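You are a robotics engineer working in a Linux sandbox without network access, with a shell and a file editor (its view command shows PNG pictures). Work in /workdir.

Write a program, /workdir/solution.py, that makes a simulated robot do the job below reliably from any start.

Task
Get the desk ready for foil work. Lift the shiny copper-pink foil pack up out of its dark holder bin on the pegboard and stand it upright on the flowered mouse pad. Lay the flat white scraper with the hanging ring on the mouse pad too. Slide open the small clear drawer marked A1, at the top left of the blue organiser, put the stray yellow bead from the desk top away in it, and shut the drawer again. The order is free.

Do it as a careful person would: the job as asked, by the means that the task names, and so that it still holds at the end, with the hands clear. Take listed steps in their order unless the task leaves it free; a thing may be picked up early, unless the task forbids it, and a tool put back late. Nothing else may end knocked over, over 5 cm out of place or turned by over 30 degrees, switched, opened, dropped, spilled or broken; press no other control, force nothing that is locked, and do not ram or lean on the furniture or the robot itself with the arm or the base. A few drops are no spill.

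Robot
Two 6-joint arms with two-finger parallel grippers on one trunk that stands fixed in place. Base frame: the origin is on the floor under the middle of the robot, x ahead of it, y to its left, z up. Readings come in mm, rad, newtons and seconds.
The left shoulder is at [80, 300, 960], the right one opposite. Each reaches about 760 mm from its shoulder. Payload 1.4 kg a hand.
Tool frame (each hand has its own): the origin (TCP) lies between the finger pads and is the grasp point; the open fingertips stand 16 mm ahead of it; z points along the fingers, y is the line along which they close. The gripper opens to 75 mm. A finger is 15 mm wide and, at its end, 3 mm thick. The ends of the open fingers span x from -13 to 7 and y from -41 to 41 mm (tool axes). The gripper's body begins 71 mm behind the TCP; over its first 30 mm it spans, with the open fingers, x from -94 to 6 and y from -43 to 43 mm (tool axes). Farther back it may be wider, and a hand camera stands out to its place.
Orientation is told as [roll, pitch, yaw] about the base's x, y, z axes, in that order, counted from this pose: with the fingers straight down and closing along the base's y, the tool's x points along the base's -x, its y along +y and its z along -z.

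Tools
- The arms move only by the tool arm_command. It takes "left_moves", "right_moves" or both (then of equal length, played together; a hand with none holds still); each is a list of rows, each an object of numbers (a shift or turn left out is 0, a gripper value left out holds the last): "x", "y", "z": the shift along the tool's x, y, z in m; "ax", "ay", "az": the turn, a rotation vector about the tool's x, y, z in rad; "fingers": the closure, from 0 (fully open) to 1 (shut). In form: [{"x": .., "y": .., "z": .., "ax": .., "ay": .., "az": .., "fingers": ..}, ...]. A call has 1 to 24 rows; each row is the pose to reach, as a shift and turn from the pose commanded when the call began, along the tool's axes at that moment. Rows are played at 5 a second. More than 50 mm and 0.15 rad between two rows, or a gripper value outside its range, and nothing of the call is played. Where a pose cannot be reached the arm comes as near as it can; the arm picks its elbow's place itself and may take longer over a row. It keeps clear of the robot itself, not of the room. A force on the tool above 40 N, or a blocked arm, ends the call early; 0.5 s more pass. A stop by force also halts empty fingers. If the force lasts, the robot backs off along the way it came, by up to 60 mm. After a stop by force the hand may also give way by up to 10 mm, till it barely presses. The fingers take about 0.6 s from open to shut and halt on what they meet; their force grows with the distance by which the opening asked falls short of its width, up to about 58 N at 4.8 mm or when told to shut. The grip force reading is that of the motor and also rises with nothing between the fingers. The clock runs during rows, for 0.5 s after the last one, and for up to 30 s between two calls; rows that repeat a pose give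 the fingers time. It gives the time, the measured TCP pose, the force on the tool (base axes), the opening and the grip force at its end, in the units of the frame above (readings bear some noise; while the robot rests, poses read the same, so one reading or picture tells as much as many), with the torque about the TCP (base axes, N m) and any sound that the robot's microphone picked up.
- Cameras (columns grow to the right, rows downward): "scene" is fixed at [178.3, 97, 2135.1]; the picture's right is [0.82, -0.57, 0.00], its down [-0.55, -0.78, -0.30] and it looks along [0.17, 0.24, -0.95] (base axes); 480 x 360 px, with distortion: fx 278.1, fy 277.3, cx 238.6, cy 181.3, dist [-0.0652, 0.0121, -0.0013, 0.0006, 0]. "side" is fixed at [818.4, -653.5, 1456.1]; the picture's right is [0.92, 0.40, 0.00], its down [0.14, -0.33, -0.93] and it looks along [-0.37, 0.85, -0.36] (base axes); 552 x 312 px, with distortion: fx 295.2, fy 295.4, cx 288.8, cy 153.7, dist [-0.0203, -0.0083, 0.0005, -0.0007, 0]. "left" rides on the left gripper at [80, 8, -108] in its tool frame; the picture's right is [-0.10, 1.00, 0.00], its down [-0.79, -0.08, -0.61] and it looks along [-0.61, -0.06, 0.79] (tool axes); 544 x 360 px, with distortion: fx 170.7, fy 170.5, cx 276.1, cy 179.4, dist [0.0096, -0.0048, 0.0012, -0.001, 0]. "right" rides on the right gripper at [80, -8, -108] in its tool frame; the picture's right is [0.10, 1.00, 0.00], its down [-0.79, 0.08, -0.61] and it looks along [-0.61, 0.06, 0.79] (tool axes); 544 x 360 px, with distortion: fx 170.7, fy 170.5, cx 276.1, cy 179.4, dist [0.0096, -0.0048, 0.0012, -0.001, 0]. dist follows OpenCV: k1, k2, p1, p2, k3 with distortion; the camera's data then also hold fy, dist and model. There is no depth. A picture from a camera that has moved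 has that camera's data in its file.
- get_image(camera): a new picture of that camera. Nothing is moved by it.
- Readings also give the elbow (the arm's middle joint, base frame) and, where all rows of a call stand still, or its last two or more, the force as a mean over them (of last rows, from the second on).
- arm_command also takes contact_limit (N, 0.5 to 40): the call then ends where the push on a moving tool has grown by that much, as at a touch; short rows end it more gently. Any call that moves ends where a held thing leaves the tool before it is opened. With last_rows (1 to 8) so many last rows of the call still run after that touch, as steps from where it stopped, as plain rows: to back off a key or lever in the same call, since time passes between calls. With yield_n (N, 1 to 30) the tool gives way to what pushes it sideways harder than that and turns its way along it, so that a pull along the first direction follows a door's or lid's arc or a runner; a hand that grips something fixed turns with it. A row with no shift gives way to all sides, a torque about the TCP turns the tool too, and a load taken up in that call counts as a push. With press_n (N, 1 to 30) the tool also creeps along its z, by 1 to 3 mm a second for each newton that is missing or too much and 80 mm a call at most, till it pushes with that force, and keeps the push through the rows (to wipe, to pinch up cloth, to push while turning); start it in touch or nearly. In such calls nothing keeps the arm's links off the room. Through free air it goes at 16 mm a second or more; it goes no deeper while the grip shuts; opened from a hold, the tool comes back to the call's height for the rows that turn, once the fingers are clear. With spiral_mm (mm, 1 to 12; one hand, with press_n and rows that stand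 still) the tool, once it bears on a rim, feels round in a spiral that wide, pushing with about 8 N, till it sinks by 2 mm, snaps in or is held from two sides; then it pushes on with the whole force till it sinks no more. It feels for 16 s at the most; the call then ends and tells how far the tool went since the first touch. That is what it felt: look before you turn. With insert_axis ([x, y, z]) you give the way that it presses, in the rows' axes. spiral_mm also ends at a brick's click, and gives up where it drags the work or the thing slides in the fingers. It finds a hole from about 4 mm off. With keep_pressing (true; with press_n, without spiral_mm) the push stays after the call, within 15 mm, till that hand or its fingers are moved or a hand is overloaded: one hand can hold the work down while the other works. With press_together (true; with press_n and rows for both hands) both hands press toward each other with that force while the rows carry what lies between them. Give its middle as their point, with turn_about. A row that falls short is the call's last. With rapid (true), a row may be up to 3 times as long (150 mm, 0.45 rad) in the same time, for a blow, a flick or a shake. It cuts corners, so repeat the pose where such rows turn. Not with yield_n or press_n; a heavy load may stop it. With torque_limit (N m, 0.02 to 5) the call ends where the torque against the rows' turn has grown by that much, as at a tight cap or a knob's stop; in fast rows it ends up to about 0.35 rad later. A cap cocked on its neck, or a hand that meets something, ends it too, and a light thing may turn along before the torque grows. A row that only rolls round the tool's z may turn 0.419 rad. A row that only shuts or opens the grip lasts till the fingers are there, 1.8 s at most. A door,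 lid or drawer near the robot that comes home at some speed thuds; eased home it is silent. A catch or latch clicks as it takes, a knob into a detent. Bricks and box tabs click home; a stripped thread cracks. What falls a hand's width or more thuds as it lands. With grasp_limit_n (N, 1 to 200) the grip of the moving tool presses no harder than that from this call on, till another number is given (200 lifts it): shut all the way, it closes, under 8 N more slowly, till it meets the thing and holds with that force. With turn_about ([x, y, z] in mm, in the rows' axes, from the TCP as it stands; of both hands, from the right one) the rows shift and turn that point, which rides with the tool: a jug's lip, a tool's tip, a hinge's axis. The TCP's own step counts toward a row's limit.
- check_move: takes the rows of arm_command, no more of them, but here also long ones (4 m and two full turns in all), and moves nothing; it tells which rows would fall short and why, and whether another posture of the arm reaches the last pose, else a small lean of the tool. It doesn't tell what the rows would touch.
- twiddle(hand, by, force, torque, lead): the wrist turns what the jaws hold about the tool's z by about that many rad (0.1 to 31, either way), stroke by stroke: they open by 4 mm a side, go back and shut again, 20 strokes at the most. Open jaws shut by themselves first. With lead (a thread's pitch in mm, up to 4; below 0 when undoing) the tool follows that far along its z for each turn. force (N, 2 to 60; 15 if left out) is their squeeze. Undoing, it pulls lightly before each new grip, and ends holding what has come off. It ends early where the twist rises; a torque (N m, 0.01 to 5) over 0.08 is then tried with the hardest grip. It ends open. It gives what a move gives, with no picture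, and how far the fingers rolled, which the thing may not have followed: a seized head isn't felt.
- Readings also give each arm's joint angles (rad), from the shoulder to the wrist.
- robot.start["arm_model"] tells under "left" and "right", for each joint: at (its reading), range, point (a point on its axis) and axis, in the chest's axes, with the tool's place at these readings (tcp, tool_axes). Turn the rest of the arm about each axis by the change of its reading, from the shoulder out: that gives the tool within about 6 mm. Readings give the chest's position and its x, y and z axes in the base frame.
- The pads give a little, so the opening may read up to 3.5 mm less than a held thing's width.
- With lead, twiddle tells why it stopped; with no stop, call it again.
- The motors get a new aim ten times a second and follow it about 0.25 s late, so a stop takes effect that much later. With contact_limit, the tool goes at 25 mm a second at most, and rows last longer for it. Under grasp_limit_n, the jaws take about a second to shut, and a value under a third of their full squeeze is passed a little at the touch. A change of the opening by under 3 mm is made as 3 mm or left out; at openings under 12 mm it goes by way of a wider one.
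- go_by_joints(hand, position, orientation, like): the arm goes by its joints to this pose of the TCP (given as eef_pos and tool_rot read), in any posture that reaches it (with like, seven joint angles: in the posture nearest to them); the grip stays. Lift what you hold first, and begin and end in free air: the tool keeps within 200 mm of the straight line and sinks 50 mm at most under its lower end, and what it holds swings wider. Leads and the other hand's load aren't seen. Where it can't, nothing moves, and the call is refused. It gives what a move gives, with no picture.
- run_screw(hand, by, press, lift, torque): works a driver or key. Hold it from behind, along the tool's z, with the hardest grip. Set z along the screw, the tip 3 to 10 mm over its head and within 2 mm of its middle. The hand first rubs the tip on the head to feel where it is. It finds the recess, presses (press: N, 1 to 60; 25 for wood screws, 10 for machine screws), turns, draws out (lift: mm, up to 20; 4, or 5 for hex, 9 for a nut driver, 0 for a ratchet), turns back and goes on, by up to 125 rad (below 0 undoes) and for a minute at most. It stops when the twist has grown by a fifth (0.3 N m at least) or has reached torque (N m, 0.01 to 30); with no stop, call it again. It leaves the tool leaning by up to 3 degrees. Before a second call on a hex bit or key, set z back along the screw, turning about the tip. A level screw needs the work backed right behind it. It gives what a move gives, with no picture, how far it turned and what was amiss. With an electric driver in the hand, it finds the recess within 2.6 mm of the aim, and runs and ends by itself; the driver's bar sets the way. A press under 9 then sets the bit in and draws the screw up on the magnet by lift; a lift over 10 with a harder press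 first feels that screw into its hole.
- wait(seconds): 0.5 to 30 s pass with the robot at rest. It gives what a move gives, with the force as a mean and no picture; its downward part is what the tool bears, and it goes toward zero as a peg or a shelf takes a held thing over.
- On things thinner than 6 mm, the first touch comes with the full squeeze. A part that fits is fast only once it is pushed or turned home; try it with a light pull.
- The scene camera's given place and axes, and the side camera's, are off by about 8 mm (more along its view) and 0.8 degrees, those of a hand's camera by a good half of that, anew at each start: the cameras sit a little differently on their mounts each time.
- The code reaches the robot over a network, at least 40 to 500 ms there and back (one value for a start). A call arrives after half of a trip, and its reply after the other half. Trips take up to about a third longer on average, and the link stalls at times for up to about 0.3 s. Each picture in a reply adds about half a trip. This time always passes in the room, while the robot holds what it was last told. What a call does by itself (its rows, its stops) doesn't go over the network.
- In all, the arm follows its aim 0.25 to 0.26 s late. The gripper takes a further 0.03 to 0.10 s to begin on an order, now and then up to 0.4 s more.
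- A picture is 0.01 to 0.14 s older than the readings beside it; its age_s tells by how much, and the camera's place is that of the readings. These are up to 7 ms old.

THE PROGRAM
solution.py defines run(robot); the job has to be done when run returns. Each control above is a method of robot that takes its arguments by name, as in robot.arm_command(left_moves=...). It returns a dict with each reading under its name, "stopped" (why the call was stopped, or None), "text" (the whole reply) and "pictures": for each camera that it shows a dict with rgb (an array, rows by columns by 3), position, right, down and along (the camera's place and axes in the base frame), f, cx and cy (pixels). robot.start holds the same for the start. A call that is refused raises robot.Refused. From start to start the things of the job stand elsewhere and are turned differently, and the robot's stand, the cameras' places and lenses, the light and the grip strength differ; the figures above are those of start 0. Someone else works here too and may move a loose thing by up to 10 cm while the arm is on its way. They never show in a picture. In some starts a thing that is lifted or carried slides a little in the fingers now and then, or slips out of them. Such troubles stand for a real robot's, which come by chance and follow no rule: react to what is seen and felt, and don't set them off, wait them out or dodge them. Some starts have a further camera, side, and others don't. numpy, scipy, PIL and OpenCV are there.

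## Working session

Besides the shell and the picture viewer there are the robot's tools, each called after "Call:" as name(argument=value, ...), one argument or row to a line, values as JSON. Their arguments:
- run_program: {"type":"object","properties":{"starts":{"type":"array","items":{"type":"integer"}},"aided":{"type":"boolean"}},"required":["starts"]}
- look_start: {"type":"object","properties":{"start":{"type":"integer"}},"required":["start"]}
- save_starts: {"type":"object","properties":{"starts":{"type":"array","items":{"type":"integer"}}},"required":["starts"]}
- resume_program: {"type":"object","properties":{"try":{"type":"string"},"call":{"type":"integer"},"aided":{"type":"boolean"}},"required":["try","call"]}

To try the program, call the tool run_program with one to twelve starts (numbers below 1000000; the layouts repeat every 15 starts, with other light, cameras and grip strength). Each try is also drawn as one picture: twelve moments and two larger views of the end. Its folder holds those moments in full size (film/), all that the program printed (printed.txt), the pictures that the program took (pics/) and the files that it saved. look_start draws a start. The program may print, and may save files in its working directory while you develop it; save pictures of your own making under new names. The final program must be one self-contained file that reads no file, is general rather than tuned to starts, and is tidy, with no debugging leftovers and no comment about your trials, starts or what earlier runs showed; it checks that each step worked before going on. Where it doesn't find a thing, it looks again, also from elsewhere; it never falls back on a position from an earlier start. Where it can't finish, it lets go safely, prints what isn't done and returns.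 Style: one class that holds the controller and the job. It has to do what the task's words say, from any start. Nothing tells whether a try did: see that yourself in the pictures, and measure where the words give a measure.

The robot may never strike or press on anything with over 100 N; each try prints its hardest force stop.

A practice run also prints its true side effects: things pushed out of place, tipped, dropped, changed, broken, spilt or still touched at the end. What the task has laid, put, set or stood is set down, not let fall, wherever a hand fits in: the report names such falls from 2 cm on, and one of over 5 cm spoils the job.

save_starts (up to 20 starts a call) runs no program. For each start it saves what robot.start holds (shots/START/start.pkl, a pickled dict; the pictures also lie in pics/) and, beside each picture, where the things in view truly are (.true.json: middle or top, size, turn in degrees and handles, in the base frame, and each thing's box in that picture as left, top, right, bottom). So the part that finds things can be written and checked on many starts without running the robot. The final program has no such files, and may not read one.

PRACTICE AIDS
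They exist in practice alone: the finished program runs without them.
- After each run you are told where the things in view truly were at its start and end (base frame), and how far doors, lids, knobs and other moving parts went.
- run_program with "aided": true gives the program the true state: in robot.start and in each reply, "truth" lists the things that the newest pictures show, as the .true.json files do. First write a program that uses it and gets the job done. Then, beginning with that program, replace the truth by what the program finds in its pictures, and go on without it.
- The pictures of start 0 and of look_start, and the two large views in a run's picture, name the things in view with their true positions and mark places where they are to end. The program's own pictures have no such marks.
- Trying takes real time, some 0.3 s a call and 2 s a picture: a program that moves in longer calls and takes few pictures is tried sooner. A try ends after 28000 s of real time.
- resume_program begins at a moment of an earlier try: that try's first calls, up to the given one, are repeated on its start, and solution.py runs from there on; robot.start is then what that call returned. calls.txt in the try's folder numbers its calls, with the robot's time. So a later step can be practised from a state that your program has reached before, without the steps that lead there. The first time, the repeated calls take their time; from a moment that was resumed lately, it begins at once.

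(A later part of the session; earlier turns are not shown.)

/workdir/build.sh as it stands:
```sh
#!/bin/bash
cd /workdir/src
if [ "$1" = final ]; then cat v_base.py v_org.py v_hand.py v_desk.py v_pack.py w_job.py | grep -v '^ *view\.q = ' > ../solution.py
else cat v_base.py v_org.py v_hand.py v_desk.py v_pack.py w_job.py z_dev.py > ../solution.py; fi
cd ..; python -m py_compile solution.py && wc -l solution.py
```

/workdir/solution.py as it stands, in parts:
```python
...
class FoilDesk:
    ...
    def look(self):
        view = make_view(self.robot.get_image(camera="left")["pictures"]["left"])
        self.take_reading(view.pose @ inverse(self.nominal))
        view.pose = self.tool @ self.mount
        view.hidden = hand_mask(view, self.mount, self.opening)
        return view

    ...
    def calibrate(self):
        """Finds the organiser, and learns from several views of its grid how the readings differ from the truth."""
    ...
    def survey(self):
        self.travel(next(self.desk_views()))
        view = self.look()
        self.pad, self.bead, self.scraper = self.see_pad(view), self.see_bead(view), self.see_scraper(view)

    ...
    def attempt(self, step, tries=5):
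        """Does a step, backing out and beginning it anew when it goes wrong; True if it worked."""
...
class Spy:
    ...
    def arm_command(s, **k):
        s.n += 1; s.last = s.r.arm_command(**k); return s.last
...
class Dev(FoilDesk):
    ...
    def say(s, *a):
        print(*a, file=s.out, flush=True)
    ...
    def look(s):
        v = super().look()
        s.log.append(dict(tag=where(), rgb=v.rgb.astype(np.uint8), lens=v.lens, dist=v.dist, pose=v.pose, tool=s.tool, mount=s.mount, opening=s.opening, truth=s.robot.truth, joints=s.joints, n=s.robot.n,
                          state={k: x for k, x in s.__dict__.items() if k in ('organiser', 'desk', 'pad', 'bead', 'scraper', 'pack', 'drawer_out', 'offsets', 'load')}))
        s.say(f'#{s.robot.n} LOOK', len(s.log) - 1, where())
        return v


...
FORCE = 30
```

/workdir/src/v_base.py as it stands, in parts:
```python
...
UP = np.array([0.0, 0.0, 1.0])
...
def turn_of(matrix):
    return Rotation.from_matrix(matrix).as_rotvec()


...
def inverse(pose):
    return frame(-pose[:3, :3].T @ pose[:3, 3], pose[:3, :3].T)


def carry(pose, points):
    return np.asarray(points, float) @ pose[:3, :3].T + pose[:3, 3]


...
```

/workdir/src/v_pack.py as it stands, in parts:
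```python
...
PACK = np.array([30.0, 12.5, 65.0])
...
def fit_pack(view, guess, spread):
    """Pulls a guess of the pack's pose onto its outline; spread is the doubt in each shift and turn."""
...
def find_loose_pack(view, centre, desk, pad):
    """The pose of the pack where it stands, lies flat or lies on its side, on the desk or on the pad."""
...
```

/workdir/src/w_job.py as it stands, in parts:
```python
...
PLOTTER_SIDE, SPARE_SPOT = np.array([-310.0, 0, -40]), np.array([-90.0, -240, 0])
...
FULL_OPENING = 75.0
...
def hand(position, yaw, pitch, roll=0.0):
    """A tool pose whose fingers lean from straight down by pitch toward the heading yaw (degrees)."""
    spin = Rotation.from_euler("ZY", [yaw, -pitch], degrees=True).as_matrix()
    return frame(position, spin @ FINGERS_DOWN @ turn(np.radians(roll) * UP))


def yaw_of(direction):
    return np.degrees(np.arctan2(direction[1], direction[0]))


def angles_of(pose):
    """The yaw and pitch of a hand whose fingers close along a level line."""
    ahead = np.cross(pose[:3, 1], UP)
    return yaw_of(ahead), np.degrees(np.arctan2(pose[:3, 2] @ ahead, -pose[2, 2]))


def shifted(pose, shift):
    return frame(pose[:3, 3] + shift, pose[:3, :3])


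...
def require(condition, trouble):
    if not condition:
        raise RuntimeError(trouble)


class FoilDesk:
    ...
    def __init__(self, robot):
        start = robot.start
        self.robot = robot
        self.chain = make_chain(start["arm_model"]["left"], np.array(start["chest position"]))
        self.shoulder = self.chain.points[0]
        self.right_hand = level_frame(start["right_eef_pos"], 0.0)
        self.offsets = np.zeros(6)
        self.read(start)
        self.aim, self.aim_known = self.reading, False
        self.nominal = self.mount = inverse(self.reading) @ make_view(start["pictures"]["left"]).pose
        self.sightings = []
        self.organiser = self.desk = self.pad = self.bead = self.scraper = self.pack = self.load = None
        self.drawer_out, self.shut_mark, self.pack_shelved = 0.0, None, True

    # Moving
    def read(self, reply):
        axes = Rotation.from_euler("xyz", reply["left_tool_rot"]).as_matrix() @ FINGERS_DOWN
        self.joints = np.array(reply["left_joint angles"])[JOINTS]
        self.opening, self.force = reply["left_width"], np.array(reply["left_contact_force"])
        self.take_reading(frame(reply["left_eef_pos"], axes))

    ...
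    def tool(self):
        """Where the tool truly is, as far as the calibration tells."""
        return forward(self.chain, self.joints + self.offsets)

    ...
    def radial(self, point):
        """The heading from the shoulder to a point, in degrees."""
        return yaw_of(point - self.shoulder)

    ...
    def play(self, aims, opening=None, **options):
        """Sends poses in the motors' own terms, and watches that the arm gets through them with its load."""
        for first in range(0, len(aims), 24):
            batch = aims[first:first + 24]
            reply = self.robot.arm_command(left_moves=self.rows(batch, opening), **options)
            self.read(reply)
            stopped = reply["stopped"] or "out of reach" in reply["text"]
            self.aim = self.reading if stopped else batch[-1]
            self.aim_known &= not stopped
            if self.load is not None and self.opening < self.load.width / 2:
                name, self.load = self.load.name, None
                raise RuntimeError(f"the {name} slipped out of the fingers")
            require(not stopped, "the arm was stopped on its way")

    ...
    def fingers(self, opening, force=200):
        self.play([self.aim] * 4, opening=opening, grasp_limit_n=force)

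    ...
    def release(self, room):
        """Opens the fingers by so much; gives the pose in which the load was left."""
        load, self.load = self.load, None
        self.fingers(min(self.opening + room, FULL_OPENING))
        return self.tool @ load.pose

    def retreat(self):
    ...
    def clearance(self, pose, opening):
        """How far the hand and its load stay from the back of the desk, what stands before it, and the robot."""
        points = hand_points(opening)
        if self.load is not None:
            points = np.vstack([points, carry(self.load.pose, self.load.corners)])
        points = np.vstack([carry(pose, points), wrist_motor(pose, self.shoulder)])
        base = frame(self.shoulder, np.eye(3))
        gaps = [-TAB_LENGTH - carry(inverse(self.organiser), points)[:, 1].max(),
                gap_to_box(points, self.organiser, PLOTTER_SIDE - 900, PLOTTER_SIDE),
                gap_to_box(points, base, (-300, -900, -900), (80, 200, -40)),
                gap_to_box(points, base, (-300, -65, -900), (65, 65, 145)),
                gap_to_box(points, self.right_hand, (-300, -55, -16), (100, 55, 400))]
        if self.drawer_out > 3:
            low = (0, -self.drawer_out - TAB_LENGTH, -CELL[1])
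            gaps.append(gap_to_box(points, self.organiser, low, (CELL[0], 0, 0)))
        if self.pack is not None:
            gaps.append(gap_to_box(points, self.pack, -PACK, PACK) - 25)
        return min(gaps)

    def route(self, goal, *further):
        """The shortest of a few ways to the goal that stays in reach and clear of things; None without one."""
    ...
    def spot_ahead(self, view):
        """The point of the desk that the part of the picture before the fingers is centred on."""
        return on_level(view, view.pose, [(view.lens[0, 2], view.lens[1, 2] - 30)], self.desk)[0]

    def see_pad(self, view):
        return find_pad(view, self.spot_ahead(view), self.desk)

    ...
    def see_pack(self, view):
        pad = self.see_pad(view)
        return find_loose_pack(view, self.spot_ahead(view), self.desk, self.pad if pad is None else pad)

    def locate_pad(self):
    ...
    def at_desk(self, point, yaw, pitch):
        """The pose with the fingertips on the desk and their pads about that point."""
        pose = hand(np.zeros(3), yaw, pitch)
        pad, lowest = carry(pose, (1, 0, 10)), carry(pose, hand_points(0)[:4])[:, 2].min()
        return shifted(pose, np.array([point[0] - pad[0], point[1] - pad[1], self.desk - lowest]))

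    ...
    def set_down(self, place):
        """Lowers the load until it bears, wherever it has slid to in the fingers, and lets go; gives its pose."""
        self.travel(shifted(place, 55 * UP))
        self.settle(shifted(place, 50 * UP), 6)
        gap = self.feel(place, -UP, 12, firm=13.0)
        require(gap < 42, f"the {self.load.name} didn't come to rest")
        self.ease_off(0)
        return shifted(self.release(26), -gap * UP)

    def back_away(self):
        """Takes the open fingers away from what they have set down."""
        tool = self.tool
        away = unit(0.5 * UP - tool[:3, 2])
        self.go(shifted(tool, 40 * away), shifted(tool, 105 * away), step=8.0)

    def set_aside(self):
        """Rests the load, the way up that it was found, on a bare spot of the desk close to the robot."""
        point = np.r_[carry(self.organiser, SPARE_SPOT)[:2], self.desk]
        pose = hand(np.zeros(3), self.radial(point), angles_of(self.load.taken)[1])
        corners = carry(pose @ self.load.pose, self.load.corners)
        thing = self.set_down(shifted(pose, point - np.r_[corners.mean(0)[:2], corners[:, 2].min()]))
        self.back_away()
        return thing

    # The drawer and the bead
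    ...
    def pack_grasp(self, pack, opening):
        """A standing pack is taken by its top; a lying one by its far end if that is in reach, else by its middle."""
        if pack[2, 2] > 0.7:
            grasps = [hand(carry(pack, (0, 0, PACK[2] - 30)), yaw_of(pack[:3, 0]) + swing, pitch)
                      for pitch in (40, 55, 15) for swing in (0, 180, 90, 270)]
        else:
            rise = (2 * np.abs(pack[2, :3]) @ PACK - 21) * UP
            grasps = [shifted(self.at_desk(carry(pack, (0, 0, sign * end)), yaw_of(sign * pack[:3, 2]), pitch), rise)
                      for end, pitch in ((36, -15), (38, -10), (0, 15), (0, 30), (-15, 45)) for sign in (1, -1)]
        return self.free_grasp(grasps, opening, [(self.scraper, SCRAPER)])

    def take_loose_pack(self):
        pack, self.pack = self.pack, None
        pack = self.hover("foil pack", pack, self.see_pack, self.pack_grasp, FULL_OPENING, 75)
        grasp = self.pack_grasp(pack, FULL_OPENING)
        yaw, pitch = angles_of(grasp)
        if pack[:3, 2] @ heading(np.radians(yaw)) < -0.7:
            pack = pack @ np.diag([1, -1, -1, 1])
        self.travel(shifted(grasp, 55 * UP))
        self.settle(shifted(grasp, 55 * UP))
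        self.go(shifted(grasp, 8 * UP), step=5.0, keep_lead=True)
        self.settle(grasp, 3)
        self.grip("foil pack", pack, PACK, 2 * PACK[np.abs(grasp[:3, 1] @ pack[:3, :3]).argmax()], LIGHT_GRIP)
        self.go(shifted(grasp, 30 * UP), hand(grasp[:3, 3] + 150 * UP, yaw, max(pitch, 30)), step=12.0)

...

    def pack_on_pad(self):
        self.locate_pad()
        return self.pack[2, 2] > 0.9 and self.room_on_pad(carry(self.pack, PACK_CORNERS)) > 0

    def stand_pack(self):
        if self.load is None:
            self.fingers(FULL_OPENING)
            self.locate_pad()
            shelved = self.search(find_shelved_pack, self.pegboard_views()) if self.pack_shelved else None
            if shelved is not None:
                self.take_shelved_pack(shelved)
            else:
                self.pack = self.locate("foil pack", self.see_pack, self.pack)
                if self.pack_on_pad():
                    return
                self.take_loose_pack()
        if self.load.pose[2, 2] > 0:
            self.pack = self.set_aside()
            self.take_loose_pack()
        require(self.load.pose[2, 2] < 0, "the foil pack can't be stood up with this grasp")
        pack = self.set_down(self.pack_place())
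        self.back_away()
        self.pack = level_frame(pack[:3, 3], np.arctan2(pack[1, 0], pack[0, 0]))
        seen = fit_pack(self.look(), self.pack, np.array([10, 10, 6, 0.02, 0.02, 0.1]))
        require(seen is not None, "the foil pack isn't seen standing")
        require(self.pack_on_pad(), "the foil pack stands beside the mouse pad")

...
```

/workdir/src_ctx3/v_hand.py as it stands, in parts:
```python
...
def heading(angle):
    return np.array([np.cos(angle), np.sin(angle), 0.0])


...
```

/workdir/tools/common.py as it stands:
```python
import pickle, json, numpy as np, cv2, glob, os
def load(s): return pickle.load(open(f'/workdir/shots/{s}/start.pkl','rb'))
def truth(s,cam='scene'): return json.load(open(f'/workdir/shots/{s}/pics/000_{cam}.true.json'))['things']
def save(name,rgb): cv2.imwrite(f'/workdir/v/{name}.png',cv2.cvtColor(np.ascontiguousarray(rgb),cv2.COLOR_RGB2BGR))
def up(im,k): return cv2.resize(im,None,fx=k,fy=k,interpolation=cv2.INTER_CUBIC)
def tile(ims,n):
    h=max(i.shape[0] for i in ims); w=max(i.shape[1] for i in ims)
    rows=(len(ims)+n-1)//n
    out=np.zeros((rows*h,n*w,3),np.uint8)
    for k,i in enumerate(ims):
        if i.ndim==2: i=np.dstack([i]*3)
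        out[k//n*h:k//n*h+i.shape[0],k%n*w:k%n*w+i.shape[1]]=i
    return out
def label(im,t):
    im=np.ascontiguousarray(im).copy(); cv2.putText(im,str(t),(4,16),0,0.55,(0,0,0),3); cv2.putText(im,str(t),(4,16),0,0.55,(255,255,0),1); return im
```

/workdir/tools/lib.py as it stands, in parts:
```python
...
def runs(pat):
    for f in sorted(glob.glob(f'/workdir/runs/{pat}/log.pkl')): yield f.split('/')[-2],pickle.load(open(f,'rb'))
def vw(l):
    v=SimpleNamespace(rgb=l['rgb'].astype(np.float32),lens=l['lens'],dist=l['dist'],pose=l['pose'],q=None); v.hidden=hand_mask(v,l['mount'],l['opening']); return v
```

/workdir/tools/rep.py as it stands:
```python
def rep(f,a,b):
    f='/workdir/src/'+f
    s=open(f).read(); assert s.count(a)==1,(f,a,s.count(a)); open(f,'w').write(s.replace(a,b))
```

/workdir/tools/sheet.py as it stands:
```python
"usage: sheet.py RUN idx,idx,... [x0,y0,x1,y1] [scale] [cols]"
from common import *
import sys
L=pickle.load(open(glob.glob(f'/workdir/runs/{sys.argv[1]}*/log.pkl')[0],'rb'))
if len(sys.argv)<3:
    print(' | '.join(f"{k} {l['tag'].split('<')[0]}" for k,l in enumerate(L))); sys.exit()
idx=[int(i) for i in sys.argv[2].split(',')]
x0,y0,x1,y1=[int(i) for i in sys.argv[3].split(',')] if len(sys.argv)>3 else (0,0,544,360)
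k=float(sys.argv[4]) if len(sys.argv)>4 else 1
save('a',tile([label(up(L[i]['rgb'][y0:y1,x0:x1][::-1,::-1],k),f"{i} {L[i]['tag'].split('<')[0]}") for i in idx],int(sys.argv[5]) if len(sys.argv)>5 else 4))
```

```bash
cd /workdir; cat > exp/e10.py <<'E'


class Watch(Dev):
    def play(s, aims, opening=None, **o):
        if s.load is None or len(aims) < 3: return super().play(aims, opening, **o)
        for k in range(0, len(aims), 6):
            super().play(aims[k:k + 6], opening, **o); s.look()


def run(robot):
    global LIGHT_GRIP
    LIGHT_GRIP = FORCE
    d = Watch(robot)
    try:
        d.calibrate(); d.survey(); d.attempt(d.stand_pack, 1)
        print(LIGHT_GRIP, [l.split('FEEL')[1][:8] for l in open('trace.txt') if 'FEEL' in l], [l.split(' w ')[1].strip() for l in open('trace.txt') if 'grip:' in l])
    except Exception:
        d.say(traceback.format_exc()); print(traceback.format_exc()[-500:])
    pickle.dump(d.log, open('log.pkl', 'wb'))
E
./build.sh; cat exp/e10.py >> solution.py; echo "FORCE = 12" >> solution.py
```

```text
1618 solution.py
```

Call:
run_program(
  starts=[200,202],
)

```text
start 200: the program ran to its end; ended at 101 s after 112 calls; force stops 0; side effects: none; picture: runs/026_start200/film.png
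truly, at the start (base frame, mm): foil flake pack middle [462.0, 658.0, 1244.0], turned -45.0 degrees; mouse pad middle [608.0, -133.0, 736.0], turned 124.0 degrees; scraper middle [503.0, 220.0, 739.0], turned -45.0 degrees; bead organiser drawer middle [731.0, 283.0, 907.0], slid to 0.0 (shut 0.0, open 101.0); chunky bead middle [461.0, 52.0, 743.0], turned -146.0 degrees; bead organiser top row first drawer top [732.0, 284.0, 897.0], turned -61.0 degrees; two-way radio volume knob middle [585.0, 499.0, 883.0], turned to 0.0 degrees (shut 0.0, open 120.0); two-way radio middle [625.0, 453.0, 872.0], turned -49.0 degrees; two-way radio middle [577.0, 509.0, 872.0], turned -49.0 degrees; two-way radio talk button middle [558.0, 530.0, 837.0], slid to -0.0 (shut 0.0, open 3.0); two-way radio volume knob middle [536.0, 556.0, 883.0], turned to 0.0 degrees (shut 0.0, open 120.0); two-way radio middle [675.0, 396.0, 872.0], turned -49.0 degrees; radio charger middle [601.0, 481.0, 757.0], turned -49.0 degrees; two-way radio middle [528.0, 565.0, 872.0], turned -49.0 degrees; two-way radio talk button middle [509.0, 586.0, 837.0], slid to -0.0 (shut 0.0, open 3.0); hand cream tube middle [695.0, 260.0, 1000.0], turned -61.0 degrees
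truly, at the end (base frame, mm): foil flake pack middle [635.0, -184.0, 803.0], turned -131.0 degrees; mouse pad middle [608.0, -133.0, 736.0], turned 124.0 degrees; scraper middle [503.0, 220.0, 739.0], turned -45.0 degrees; bead organiser drawer middle [731.0, 283.0, 907.0], slid to 0.0 (shut 0.0, open 101.0); chunky bead middle [461.0, 52.0, 743.0], turned -146.0 degrees; bead organiser top row first drawer top [732.0, 284.0, 897.0], turned -61.0 degrees; hand gel bottle middle [763.0, 132.0, 1003.0], turned -45.0 degrees; spray glue can middle [757.0, -325.0, 870.0], turned -45.0 degrees; hand cream tube middle [695.0, 260.0, 1000.0], turned -61.0 degrees; bead tube middle [786.0, 146.0, 857.0], turned 29.0 degrees; card reader middle [847.0, -8.0, 961.0], turned -61.0 degrees; bead organiser drawer middle [805.0, 149.0, 907.0], slid to 0.0 (shut 0.0, open 101.0); bead organiser drawer middle [768.0, 216.0, 907.0], slid to 0.0 (shut 0.0, open 101.0); bead tube middle [786.0, 146.0, 808.0], turned 27.0 degrees; bead organiser drawer middle [805.0, 149.0, 858.0], slid to 0.0 (shut 0.0, open 101.0); bead tube middle [749.0, 213.0, 808.0], turned 28.0 degrees
truly, parts that move: bead organiser drawer slides from 0 (shut) to 101 (open) mm: 0 at the start, 0 to 0 on the way, 0 at the end; two-way radio volume knob turns from 0 (shut) to 120 (open) degrees: 0 at the start, 0 to 0 on the way, 0 at the end; two-way radio talk button slides from 0 (shut) to 3 (open) mm: -0 at the start, -0 to -0 on the way, -0 at the end; two-way radio volume knob turns from 0 (shut) to 120 (open) degrees: 0 at the start, 0 to 0 on the way, 0 at the end; vinyl plotter go button slides from 0 (shut) to 3 (open) mm: -0 at the start, -0 to -0 on the way, -0 at the end; two-way radio volume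 knob turns from 0 (shut) to 120 (open) degrees: 0 at the start, 0 to 0 on the way, 0 at the end; vinyl plotter load button slides from 0 (shut) to 3 (open) mm: -0 at the start, -0 to -0 on the way, -0 at the end; two-way radio volume knob turns from 0 (shut) to 120 (open) degrees: 0 at the start, 0 to 0 on the way, 0 at the end
12 [' 8.4 err'] ['58.8 9.2']

start 202: the program ran to its end; ended at 118 s after 104 calls; force stops 0; side effects: none; picture: runs/026_start202/film.png
truly, at the start (base frame, mm): foil flake pack middle [356.0, 694.0, 1244.0], turned -45.0 degrees; mouse pad middle [521.0, -5.0, 736.0], turned -40.0 degrees; scraper middle [397.0, 256.0, 739.0], turned -45.0 degrees; bead organiser drawer middle [625.0, 318.0, 907.0], slid to 0.0 (shut 0.0, open 101.0); chunky bead middle [306.0, 15.0, 743.0], turned -50.0 degrees; two-way radio volume knob middle [528.0, 478.0, 883.0], turned to 0.0 degrees (shut 0.0, open 120.0); hand cream tube middle [589.0, 295.0, 1000.0], turned -61.0 degrees; two-way radio middle [568.0, 432.0, 872.0], turned -49.0 degrees; bead organiser drawer middle [625.0, 318.0, 858.0], slid to 0.0 (shut 0.0, open 101.0); two-way radio middle [519.0, 488.0, 872.0], turned -49.0 degrees; two-way radio talk button middle [501.0, 509.0, 837.0], slid to -0.0 (shut 0.0, open 3.0); bead organiser drawer middle [625.0, 318.0, 809.0], slid to 0.0 (shut 0.0, open 101.0); two-way radio volume knob middle [479.0, 534.0, 883.0], turned to 0.0 degrees (shut 0.0, open 120.0); spray glue can middle [651.0, -290.0, 870.0], turned -45.0 degrees; bead organiser drawer middle [625.0, 318.0, 760.0], slid to 0.0 (shut 0.0, open 101.0); two-way radio middle [471.0, 544.0, 872.0], turned -49.0 degrees
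truly, at the end (base frame, mm): foil flake pack middle [557.0, -39.0, 803.0], turned -125.0 degrees; mouse pad middle [521.0, -5.0, 736.0], turned -40.0 degrees; scraper middle [397.0, 256.0, 739.0], turned -45.0 degrees; bead organiser drawer middle [625.0, 318.0, 907.0], slid to 0.0 (shut 0.0, open 101.0); chunky bead middle [306.0, 15.0, 743.0], turned -50.0 degrees; hand gel bottle middle [657.0, 168.0, 1003.0], turned -45.0 degrees; spray glue can middle [651.0, -290.0, 870.0], turned -45.0 degrees; bead tube middle [680.0, 181.0, 907.0], turned 30.0 degrees; bead tube middle [643.0, 248.0, 907.0], turned 28.0 degrees; bead tube middle [680.0, 182.0, 857.0], turned 29.0 degrees; hand cream tube middle [589.0, 295.0, 1000.0], turned -61.0 degrees; bead organiser drawer middle [699.0, 185.0, 907.0], slid to 0.0 (shut 0.0, open 101.0); card reader middle [741.0, 27.0, 961.0], turned -61.0 degrees; bead tube middle [643.0, 249.0, 857.0], turned 30.0 degrees; bead organiser drawer middle [662.0, 252.0, 907.0], slid to 0.0 (shut 0.0, open 101.0); bead organiser drawer middle [736.0, 118.0, 907.0], slid to 0.0 (shut 0.0, open 101.0)
truly, parts that move: bead organiser drawer slides from 0 (shut) to 101 (open) mm: 0 at the start, 0 to 0 on the way, 0 at the end; two-way radio volume knob turns from 0 (shut) to 120 (open) degrees: 0 at the start, 0 to 0 on the way, 0 at the end; two-way radio talk button slides from 0 (shut) to 3 (open) mm: -0 at the start, -0 to -0 on the way, -0 at the end; two-way radio volume knob turns from 0 (shut) to 120 (open) degrees: 0 at the start, 0 to 0 on the way, 0 at the end; two-way radio volume knob turns from 0 (shut) to 120 (open) degrees: 0 at the start, 0 to 0 on the way, 0 at the end; two-way radio volume knob turns from 0 (shut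) to 120 (open) degrees: 0 at the start, 0 to 0 on the way, 0 at the end; pliers moving handle turns from 0 (shut) to 35 (open) degrees: -0 at the start, -0 to -0 on the way, -0 at the end
12 [' 19.2 er'] ['59.1 8.8']
```

```bash
cd /workdir/tools; cat > k6.py <<'E'
from lib import *
import sys
for n,L in runs(sys.argv[1]):
    print(n)
    for k,l in enumerate(L):
        ld=l['state']['load']
        if ld is None: continue
        v=vw(l); pose=l['tool']@ld.pose
        f=fit_pack(v,pose,np.array([3,3,15,0.1,0.1,0.02]))
        print(k,l['tool'][:3,3].round(),np.round(angles_of(l['tool'])),None if f is None else (inverse(pose)@f)[:3,3].round(1),None if f is None else np.degrees(turn_of((inverse(pose)@f)[:3,:3])).round(1))
E
python k6.py '026*'; python sheet.py 026_start202 | sed 's/:[0-9]*//g' | cut -c150-
```

```text
026_start200
15 [ 454.  650. 1282.] [44. 80.] [-0.9  3.4 -2.1] [ 0.5 -0.1 -0.1]
16 [ 449.  646. 1302.] [44. 83.] [-0.9  3.8 -2. ] [ 0.4  0.2 -0. ]
17 [ 441.  638. 1328.] [44. 88.] [-1.   2.  -4.8] [2.9 0.2 0.7]
18 [ 440.  637. 1333.] [44. 89.] [-1.   1.8 -4.8] [3.  0.1 1.5]
19 [ 407.  601. 1342.] [44. 90.] [-0.8  2.3 -4.8] [ 3.5  0.2 -0.1]
20 [ 379.  575. 1341.] [44. 83.] [-0.9  2.3 -5.1] [ 3.5 -0.   0.1]
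21 [ 357.  444. 1244.] [25. 78.] [-0.5  2.5 -4.1] [1.  0.7 0.5]
22 [ 351.  376. 1194.] [15. 75.] [ 0.   1.3 -3. ] [-1.6  0.6 -0.2]
23 [ 351.  376. 1194.] [15. 75.] [-0.   1.4 -3.1] [-1.1  0.7  0.1]
24 [ 417.  239. 1122.] [ 1. 76.] [-2.3  2.1 -4.3] [ 2.6 -1.  -1.6]
25 [ 485.  103. 1035.] [-12.  75.] [-0.   1.3 -3.5] [1.1 0.6 1.3]
26 [555. -35. 959.] [-26.  75.] [ 0.5  2.3 -5.1] [ 4.2  0.9 -1.7]
27 [ 630. -175.  887.] [-40.  75.] [ 1.7  2.8 -5.7] [5.1 1.6 1.3]
28 [ 630. -175.  887.] [-40.  75.] [ 1.7  3.6 -5.1] [4.5 1.6 0.3]
29 [ 627. -181.  863.] [-40.  75.] [ 1.4  3.8 -4.3] [2.3 2.2 3.5]
30 [ 628. -183.  861.] [-40.  76.] [ 1.5  3.9 -4.5] [2.6 2.1 2.6]
31 [ 628. -182.  854.] [-40.  76.] [ 1.6  3.6 -4.3] [1.3 2.8 3.3]
32 [ 628. -183.  851.] [-40.  76.] [ 1.4  3.1 -4.1] [0.9 2.8 3.3]
33 [ 628. -182.  843.] [-40.  75.] [ 1.2  3.2 -4.3] [1.3 2.6 1.7]
34 [ 629. -181.  838.] [-40.  76.] [ 0.5  3.9 -3. ] [0.2 1.8 2.2]
35 [ 628. -182.  836.] [-40.  76.] [ 1.1  3.9 -2.8] [-0.6  2.7  0.8]
36 [ 628. -181.  835.] [-40.  76.] [ 1.1  4.6 -2.1] [-0.6  2.2  2.6]
37 [ 629. -182.  834.] [-40.  76.] [ 1.4  3.9 -2. ] [-1.8  2.9  0.9]
026_start202
14 [ 348.  679. 1287.] [44. 76.] [-1.1  2.7  0.6] [ 0.1 -0.1 -0. ]
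15 [ 342.  673. 1309.] [44. 79.] [-1.1  3.   1.2] [-1.1  0.1 -0.2]
16 [ 335.  665. 1333.] [44. 84.] [-1.2  0.5 -2.8] [3.4 0.2 0.4]
17 [ 333.  663. 1338.] [44. 85.] [-1.1  0.5 -2.7] [3.4 0.3 0.3]
18 [ 300.  628. 1346.] [44. 86.] [-1.2 -0.1 -3.1] [ 4.2  0.2 -0.2]
19 [ 270.  599. 1348.] [44. 79.] [-0.9  0.3 -2.3] [2.6 0.2 0.1]
20 [ 319.  465. 1255.] [27. 74.] [-0.1  1.6 -5.6] [-0.6 -1.   0.3]
21 [ 351.  377. 1197.] [15. 71.] [ 0.8 -2.8 -9.2] [ 3.  -0.7 -0.5]
22 [ 351.  377. 1197.] [15. 71.] [-1.4  6.   2.1] [-10.4  -3.5   0.2]
23 [ 412.  243. 1104.] [-1. 72.] [-1.5  3.5 -6.5] [ 1.4 -3.5  0.5]
24 [477. 116. 997.] [-16.  70.] [-0.5  5.1 -4. ] [-6.8 -3.   5.9]
25 [540. -15. 899.] [-32.  70.] [1.7 3.5 1.2] [2.4 0.2 0.1]
26 [551. -40. 885.] [-34.  71.] [ 1.7  4.  -4.1] [-0.7  0.6  0.1]
27 [553. -41. 878.] [-34.  71.] [ 1.5  3.  -4.7] [-1.1  0.5  0. ]
28 [554. -41. 872.] [-34.  71.] [ 1.7  4.1 -4. ] [-2.1  0.7 -0.1]
29 [554. -43. 864.] [-35.  72.] [ 1.9  2.8 -1.9] [-1.4  1.1  0. ]
30 [554. -42. 858.] [-35.  72.] [ 1.4  1.2 -0.6] [0.2 0.8 0. ]
31 [554. -42. 853.] [-35.  71.] [ 1.8  1.7 -0.5] [-0.1  1.4  0. ]
32 [554. -42. 851.] [-35.  72.] [ 1.6  1.1 -0.1] [0.8 1.1 0. ]
33 [555. -42. 851.] [-35.  72.] [1.3 0.8 1.2] [ 2.5 -0.2  0. ]
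34 [556. -44. 851.] [-35.  73.] [ 1.9  2.5 -1.3] [-4.6  1.2  0. ]
35 [557. -44. 851.] [-35.  74.] [ 1.7  0.9 -0.9] [-2.8  0.8 -0. ]
36 [558. -45. 851.] [-35.  74.] [ 1.6 -0.4 -0.2] [-3.2  0.6 -0. ]
37 [559. -46. 850.] [-35.  75.] [ 1.9 -0.1 -0.5] [-5.   0.9 -0. ]
38 [557. -44. 852.] [-35.  73.] [1.7 0.7 6.4] [-2.9  0.6  0. ]
take_shelved_pack | 12 take_shelved_pack | 13 take_shelved_pack | 14 take_shelved_pack | 15 take_shelved_pack | 16 take_shelved_pack | 17 take_shelved_pack | 18 take_shelved_pack | 19 take_shelved_pack | 20 take_shelved_pack | 21 take_shelved_pack | 22 take_shelved_pack | 23 set_down | 24 set_down | 25 set_down | 26 set_down | 27 set_down | 28 set_down | 29 set_down | 30 set_down | 31 set_down | 32 set_down | 33 set_down | 34 set_down | 35 set_down | 36 set_down | 37 set_down | 38 ease_off | 39 stand_pack | 40 search
```

```bash
cd /workdir/tools; python sheet.py 026_start202 14,17,19,20,21,22,23,24,25,26,30,37 190,60,370,260 1.1 12; sed -n '/grip.*take_shelved/,/FEEL/p' ../runs/026_start202/trace.txt | grep -v LOOK | cut -c1-150
```

```text
#46 t58 grip:1204<take_shelved_pack:1411 at [ 352.9  684.1 1277.8] [45. 72.] lag [-1.6 -2.   2.9] F [-0.2, -1.1, 0.3] w 59.1 8.8  
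#47 t60 take_shelved_pack:1412<stand_pack:1473 at [ 349.1  678.8 1286.3] [44. 76.] lag [ 2.7  2.  -8. ] F [4.4, 5.1, 7.9] w 59.1 9.0  
#49 t63 take_shelved_pack:1412<stand_pack:1473 at [ 342.3  672.9 1308.3] [44. 79.] lag [ 1.8  2.8 -9.7] F [1.0, 0.6, 0.2] w 59.1 8.8  
#51 t65 take_shelved_pack:1412<stand_pack:1473 at [ 335.3  665.1 1333.2] [45. 84.] lag [ 2.2  3.2 -7.8] F [2.4, 1.5, 2.3] w 59.1 9.5  
#53 t66 take_shelved_pack:1412<stand_pack:1473 at [ 333.3  663.4 1337.3] [44. 85.] lag [ 1.5  3.  -7.6] F [1.7, 1.1, 2.3] w 59.1 8.5  
#55 t68 take_shelved_pack:1413<stand_pack:1473 settle 1 err [0.1 0.1 1.5] lead [-0.5 -1.9  3.8] F [4.4, 3.4, 6.9] w 59.1
#56 t70 take_shelved_pack:1414<stand_pack:1473 at [ 300.5  628.8 1345.2] [44. 85.] lag [ 2.4  3.6 -7.2] F [1.3, -0.5, 0.0] w 59.1 8.8  
#58 t72 take_shelved_pack:1414<stand_pack:1473 at [ 270.9  598.5 1347.8] [44. 79.] lag [-0.3 -0.3 -1.7] F [0.2, -2.3, -5.4] w 59.1 9.3  
#60 t75 take_shelved_pack:1416<stand_pack:1473 at [ 319.4  465.3 1254.5] [27. 74.] lag [ 0.9 -0.5 -4.8] F [0.2, 3.5, 5.7] w 58.9 8.7  
#62 t77 take_shelved_pack:1416<stand_pack:1473 at [ 351.2  377.  1196.6] [15. 71.] lag [ 1.6 -0.5 -2.5] F [0.9, 1.6, 0.5] w 58.9 7.7  
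#66 t80 set_down:1211<stand_pack:1483 at [ 412.4  243.4 1103.8] [-1. 72.] lag [-1.3 -1.3  3.8] F [-0.1, 0.9, 2.0] w 58.9 7.3  
#68 t82 set_down:1211<stand_pack:1483 at [476.7 116.2 996. ] [-16.  70.] lag [-1.1  3.7 -5.4] F [-3.3, 1.8, 0.3] w 58.9 8.4  
#70 t85 set_down:1211<stand_pack:1483 at [540. -15. 899.] [-32.  70.] lag [-2.5  4.3 -3.8] F [-6.2, 4.7, 2.0] w 58.9 8.0  
#72 t86 set_down:1211<stand_pack:1483 at [551.5 -39.9 884.1] [-34.  71.] lag [-1.9  1.4 -2.3] F [-3.9, 3.1, 1.2] w 58.9 7.6  
#73 t86 set_down:1212<stand_pack:1483 settle 0 err [-2.2  1.   3.3] lead [ 2.2 -1.   1.8] F [-3.9, 3.1, 1.2] w 58.9
#96 t106 set_down:1213<stand_pack:1483 FEEL 19.2 err [ 5.2 -4.3 19.1] lead [ -5.    5.3 -24.2] F [-2.6, 0.3, 4.0] gap/lead 47.4/1 40.7/4 33.1/5 27.1/6
```

View /workdir/v/a.png

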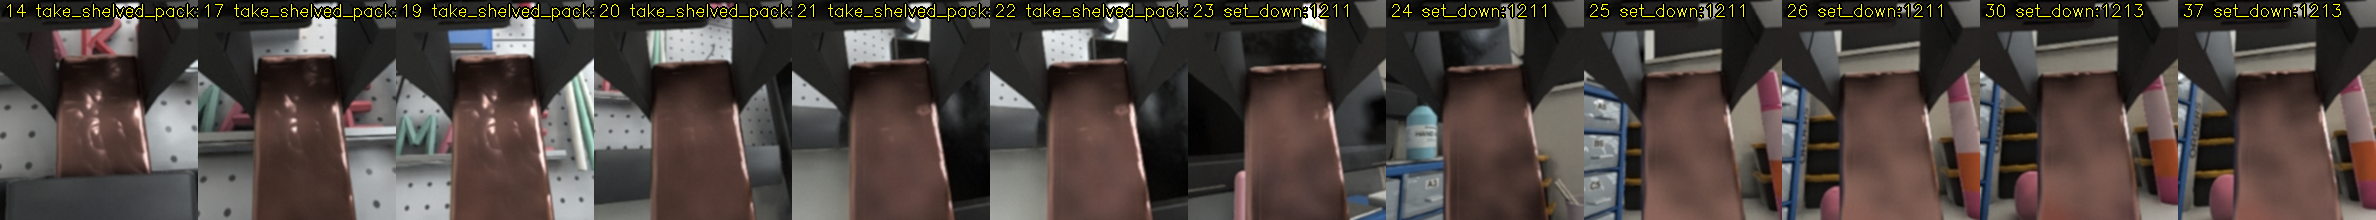

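```bash
cd /workdir/tools; python - <<'E'
from rep import rep
rep('w_job.py','''        self.drawer_out, self.shut_mark, self.pack_shelved = 0.0, None, True
''','''        self.drawer_out, self.shut_mark, self.pack_shelved, self.last_held = 0.0, None, True, np.eye(4)
''')
rep('w_job.py','''            if self.load is not None and self.opening < self.load.width / 2:
                name, self.load = self.load.name, None
                raise RuntimeError(f"the {name} slipped out of the fingers")
''','''            if self.load is not None:
                self.last_held = self.tool @ self.load.pose
                if self.opening < self.load.width / 2:
                    name, self.load = self.load.name, None
                    raise RuntimeError(f"the {name} slipped out of the fingers")
''')
rep('w_job.py','''        """Opens the fingers by so much; gives the pose in which the load was left."""
        load, self.load = self.load, None
        self.fingers(min(self.opening + room, FULL_OPENING))
        return self.tool @ load.pose
''','''        self.load = None
        self.fingers(min(self.opening + room, FULL_OPENING))
''')
rep('w_job.py','''        return shifted(self.release(26), -gap * UP)
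''','''        self.release(26)
        return shifted(self.last_held, -gap * UP)
''')
rep('w_job.py','''        pad = self.see_pad(view)
        return find_loose_pack(view, self.spot_ahead(view), self.desk, self.pad if pad is None else pad)
''','''        """The loose pack's pose. Its ends look alike; the top is the one farther from where its foot came down."""
        pad = self.see_pad(view)
        pack = find_loose_pack(view, self.spot_ahead(view), self.desk, self.pad if pad is None else pad)
        foot = np.r_[carry(self.last_held, (0, 0, -PACK[2]))[:2], self.desk]
        if pack is not None and carry(inverse(pack), foot)[2] > 0:
            return pack @ np.diag([1, -1, -1, 1])
        return pack
''')
rep('w_job.py','''    def set_aside(self):
        """Rests the load, the way up that it was found, on a bare spot of the desk close to the robot."""
        point = np.r_[carry(self.organiser, SPARE_SPOT)[:2], self.desk]
        pose = hand(np.zeros(3), self.radial(point), angles_of(self.load.taken)[1])
        corners = carry(pose @ self.load.pose, self.load.corners)
        thing = self.set_down(shifted(pose, point - np.r_[corners.mean(0)[:2], corners[:, 2].min()]))
        self.back_away()
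        return thing
''','''    def set_aside(self, swings=(0, 30, -30)):
        """Rests the load, the way up that it was found, on a bare spot of the desk close to the robot."""
        point = np.r_[carry(self.organiser, SPARE_SPOT)[:2], self.desk]
        for swing in swings:
            pose = hand(np.zeros(3), self.radial(point) + swing, angles_of(self.load.taken)[1])
            corners = carry(pose @ self.load.pose, self.load.corners)
            place = shifted(pose, point - np.r_[corners.mean(0)[:2], corners[:, 2].min()])
            if self.route(shifted(place, 55 * UP), place) is not None:
                thing = self.set_down(place)
                self.back_away()
                return thing
        raise RuntimeError(f"there is no room to put the {self.load.name} down")
''')
rep('w_job.py','''        """A standing pack is taken by its top; a lying one by its far end if that is in reach, else by its middle."""''',
'''        """The pack is taken by its top if that is in reach; else, when it lies, by its middle."""''')
rep('w_job.py','''            grasps = [shifted(self.at_desk(carry(pack, (0, 0, sign * end)), yaw_of(sign * pack[:3, 2]), pitch), rise)
                      for end, pitch in ((36, -15), (38, -10), (0, 15), (0, 30), (-15, 45)) for sign in (1, -1)]
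''','''            holds = [(1, 36, -15), (1, 38, -10)] + [
                (sign, end, pitch) for end, pitch in ((0, 15), (0, 30), (0, 1), (-15, 45), (-40, 30)) for sign in (1, -1)]
            grasps = [shifted(self.at_desk(carry(pack, (0, 0, sign * end)), yaw_of(sign * pack[:3, 2]), pitch), rise)
                      for sign, end, pitch in holds]
''')
rep('w_job.py','''        if pack[:3, 2] @ heading(np.radians(yaw)) < -0.7:
            pack = pack @ np.diag([1, -1, -1, 1])
''','')
rep('w_job.py','''        if self.load.pose[2, 2] > 0:
            self.pack = self.set_aside()
            self.take_loose_pack()
        require(self.load.pose[2, 2] < 0, "the foil pack can't be stood up with this grasp")
''','''        if not self.held_by_top():
            self.pack = self.set_aside((0, 30, -30) if self.load.pose[0, 2] < 0 else (100, -100, 85, -85))
            self.take_loose_pack()
        require(self.held_by_top(), "the foil pack can't be stood up with this grasp")
''')
rep('w_job.py','''    def pack_on_pad(self):''','''    def held_by_top(self):
        return self.load.pose[0, 2] < 0 and self.load.pose[2, 2] < 0

    def pack_on_pad(self):''')
E
cd ..; awk 'length>120' src/[vw]_*.py; grep -n "release(" src/w_job.py
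```

```text
                (sign, end, pitch) for end, pitch in ((0, 15), (0, 30), (0, 1), (-15, 45), (-40, 30)) for sign in (1, -1)]
223:    def release(self, room):
473:        self.release(26)
586:        self.release(9)
```

```bash
cd /workdir/tools; python - <<'E'
from rep import rep
rep('w_job.py','''            holds = [(1, 36, -15), (1, 38, -10)] + [
                (sign, end, pitch) for end, pitch in ((0, 15), (0, 30), (0, 1), (-15, 45), (-40, 30)) for sign in (1, -1)]
''','''            middles = ((0, 15), (0, 30), (0, 3), (-15, 45), (-40, 30))
            holds = [(1, 36, -15), (1, 38, -10)] + [(sign, *middle) for middle in middles for sign in (1, -1)]
''')
E
cd ..; cat > exp/e11.py <<'E'


class Dropper(Dev):
    "Lets the pack go once, so that the recovery can be practised."
    plan = None
    def play(s, aims, opening=None, **o):
        if s.load is not None and s.plan and opening is None:
            for k, a in enumerate(aims):
                if s.plan(s, a):
                    s.plan = None
                    if k: super().play(aims[:k], opening, **o)
                    s.robot.arm_command(left_moves=[{'fingers': 0.0}] * 5)
                    r = s.robot.arm_command(left_moves=[{'fingers': 1.0}] * 5) if s.shut else s.robot.last
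                    s.read(r); s.aim, s.aim_known, s.load = s.reading, False, None
                    s.say('DROPPED', s.tool[:3, 3]); print('dropped', s.tool[:3, 3])
                    raise RuntimeError('the pack slipped out of the fingers')
        return super().play(aims, opening, **o)


def run(robot):
    d = Dropper(robot)
    try:
        d.calibrate(); d.survey()
        key = min(PLANS, key=lambda k: np.linalg.norm(d.bead[:2, 3] - k)); kind, v = PLANS[key]
        d.shut = kind == 'low' and v > 930
        d.plan = (lambda s, a: a[2, 3] - s.load.taken[2, 3] > v) if kind == 'bin' else (lambda s, a: a[2, 3] < v)
        print(kind, v, d.attempt(d.stand_pack)); d.attempt(d.withdraw); d.look()
        print(th(d.robot.truth))
    except Exception:
        d.say(traceback.format_exc()); print(traceback.format_exc()[-500:])
    pickle.dump(d.log, open('log.pkl', 'wb'))
th = lambda T: [(t['centre'], t['tilt']) for t in T if t['name'].startswith('foil')]
PLANS = {(354, 99): ('bin', 45), (412, 45): ('low', 960), (306, 15): ('low', 920), (301, -45): ('low', 1000), (461, 52): ('low', 940), (249, 71): ('bin', 70)}
E
./build.sh; cat exp/e11.py >> solution.py
```

```text
1631 solution.py
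```

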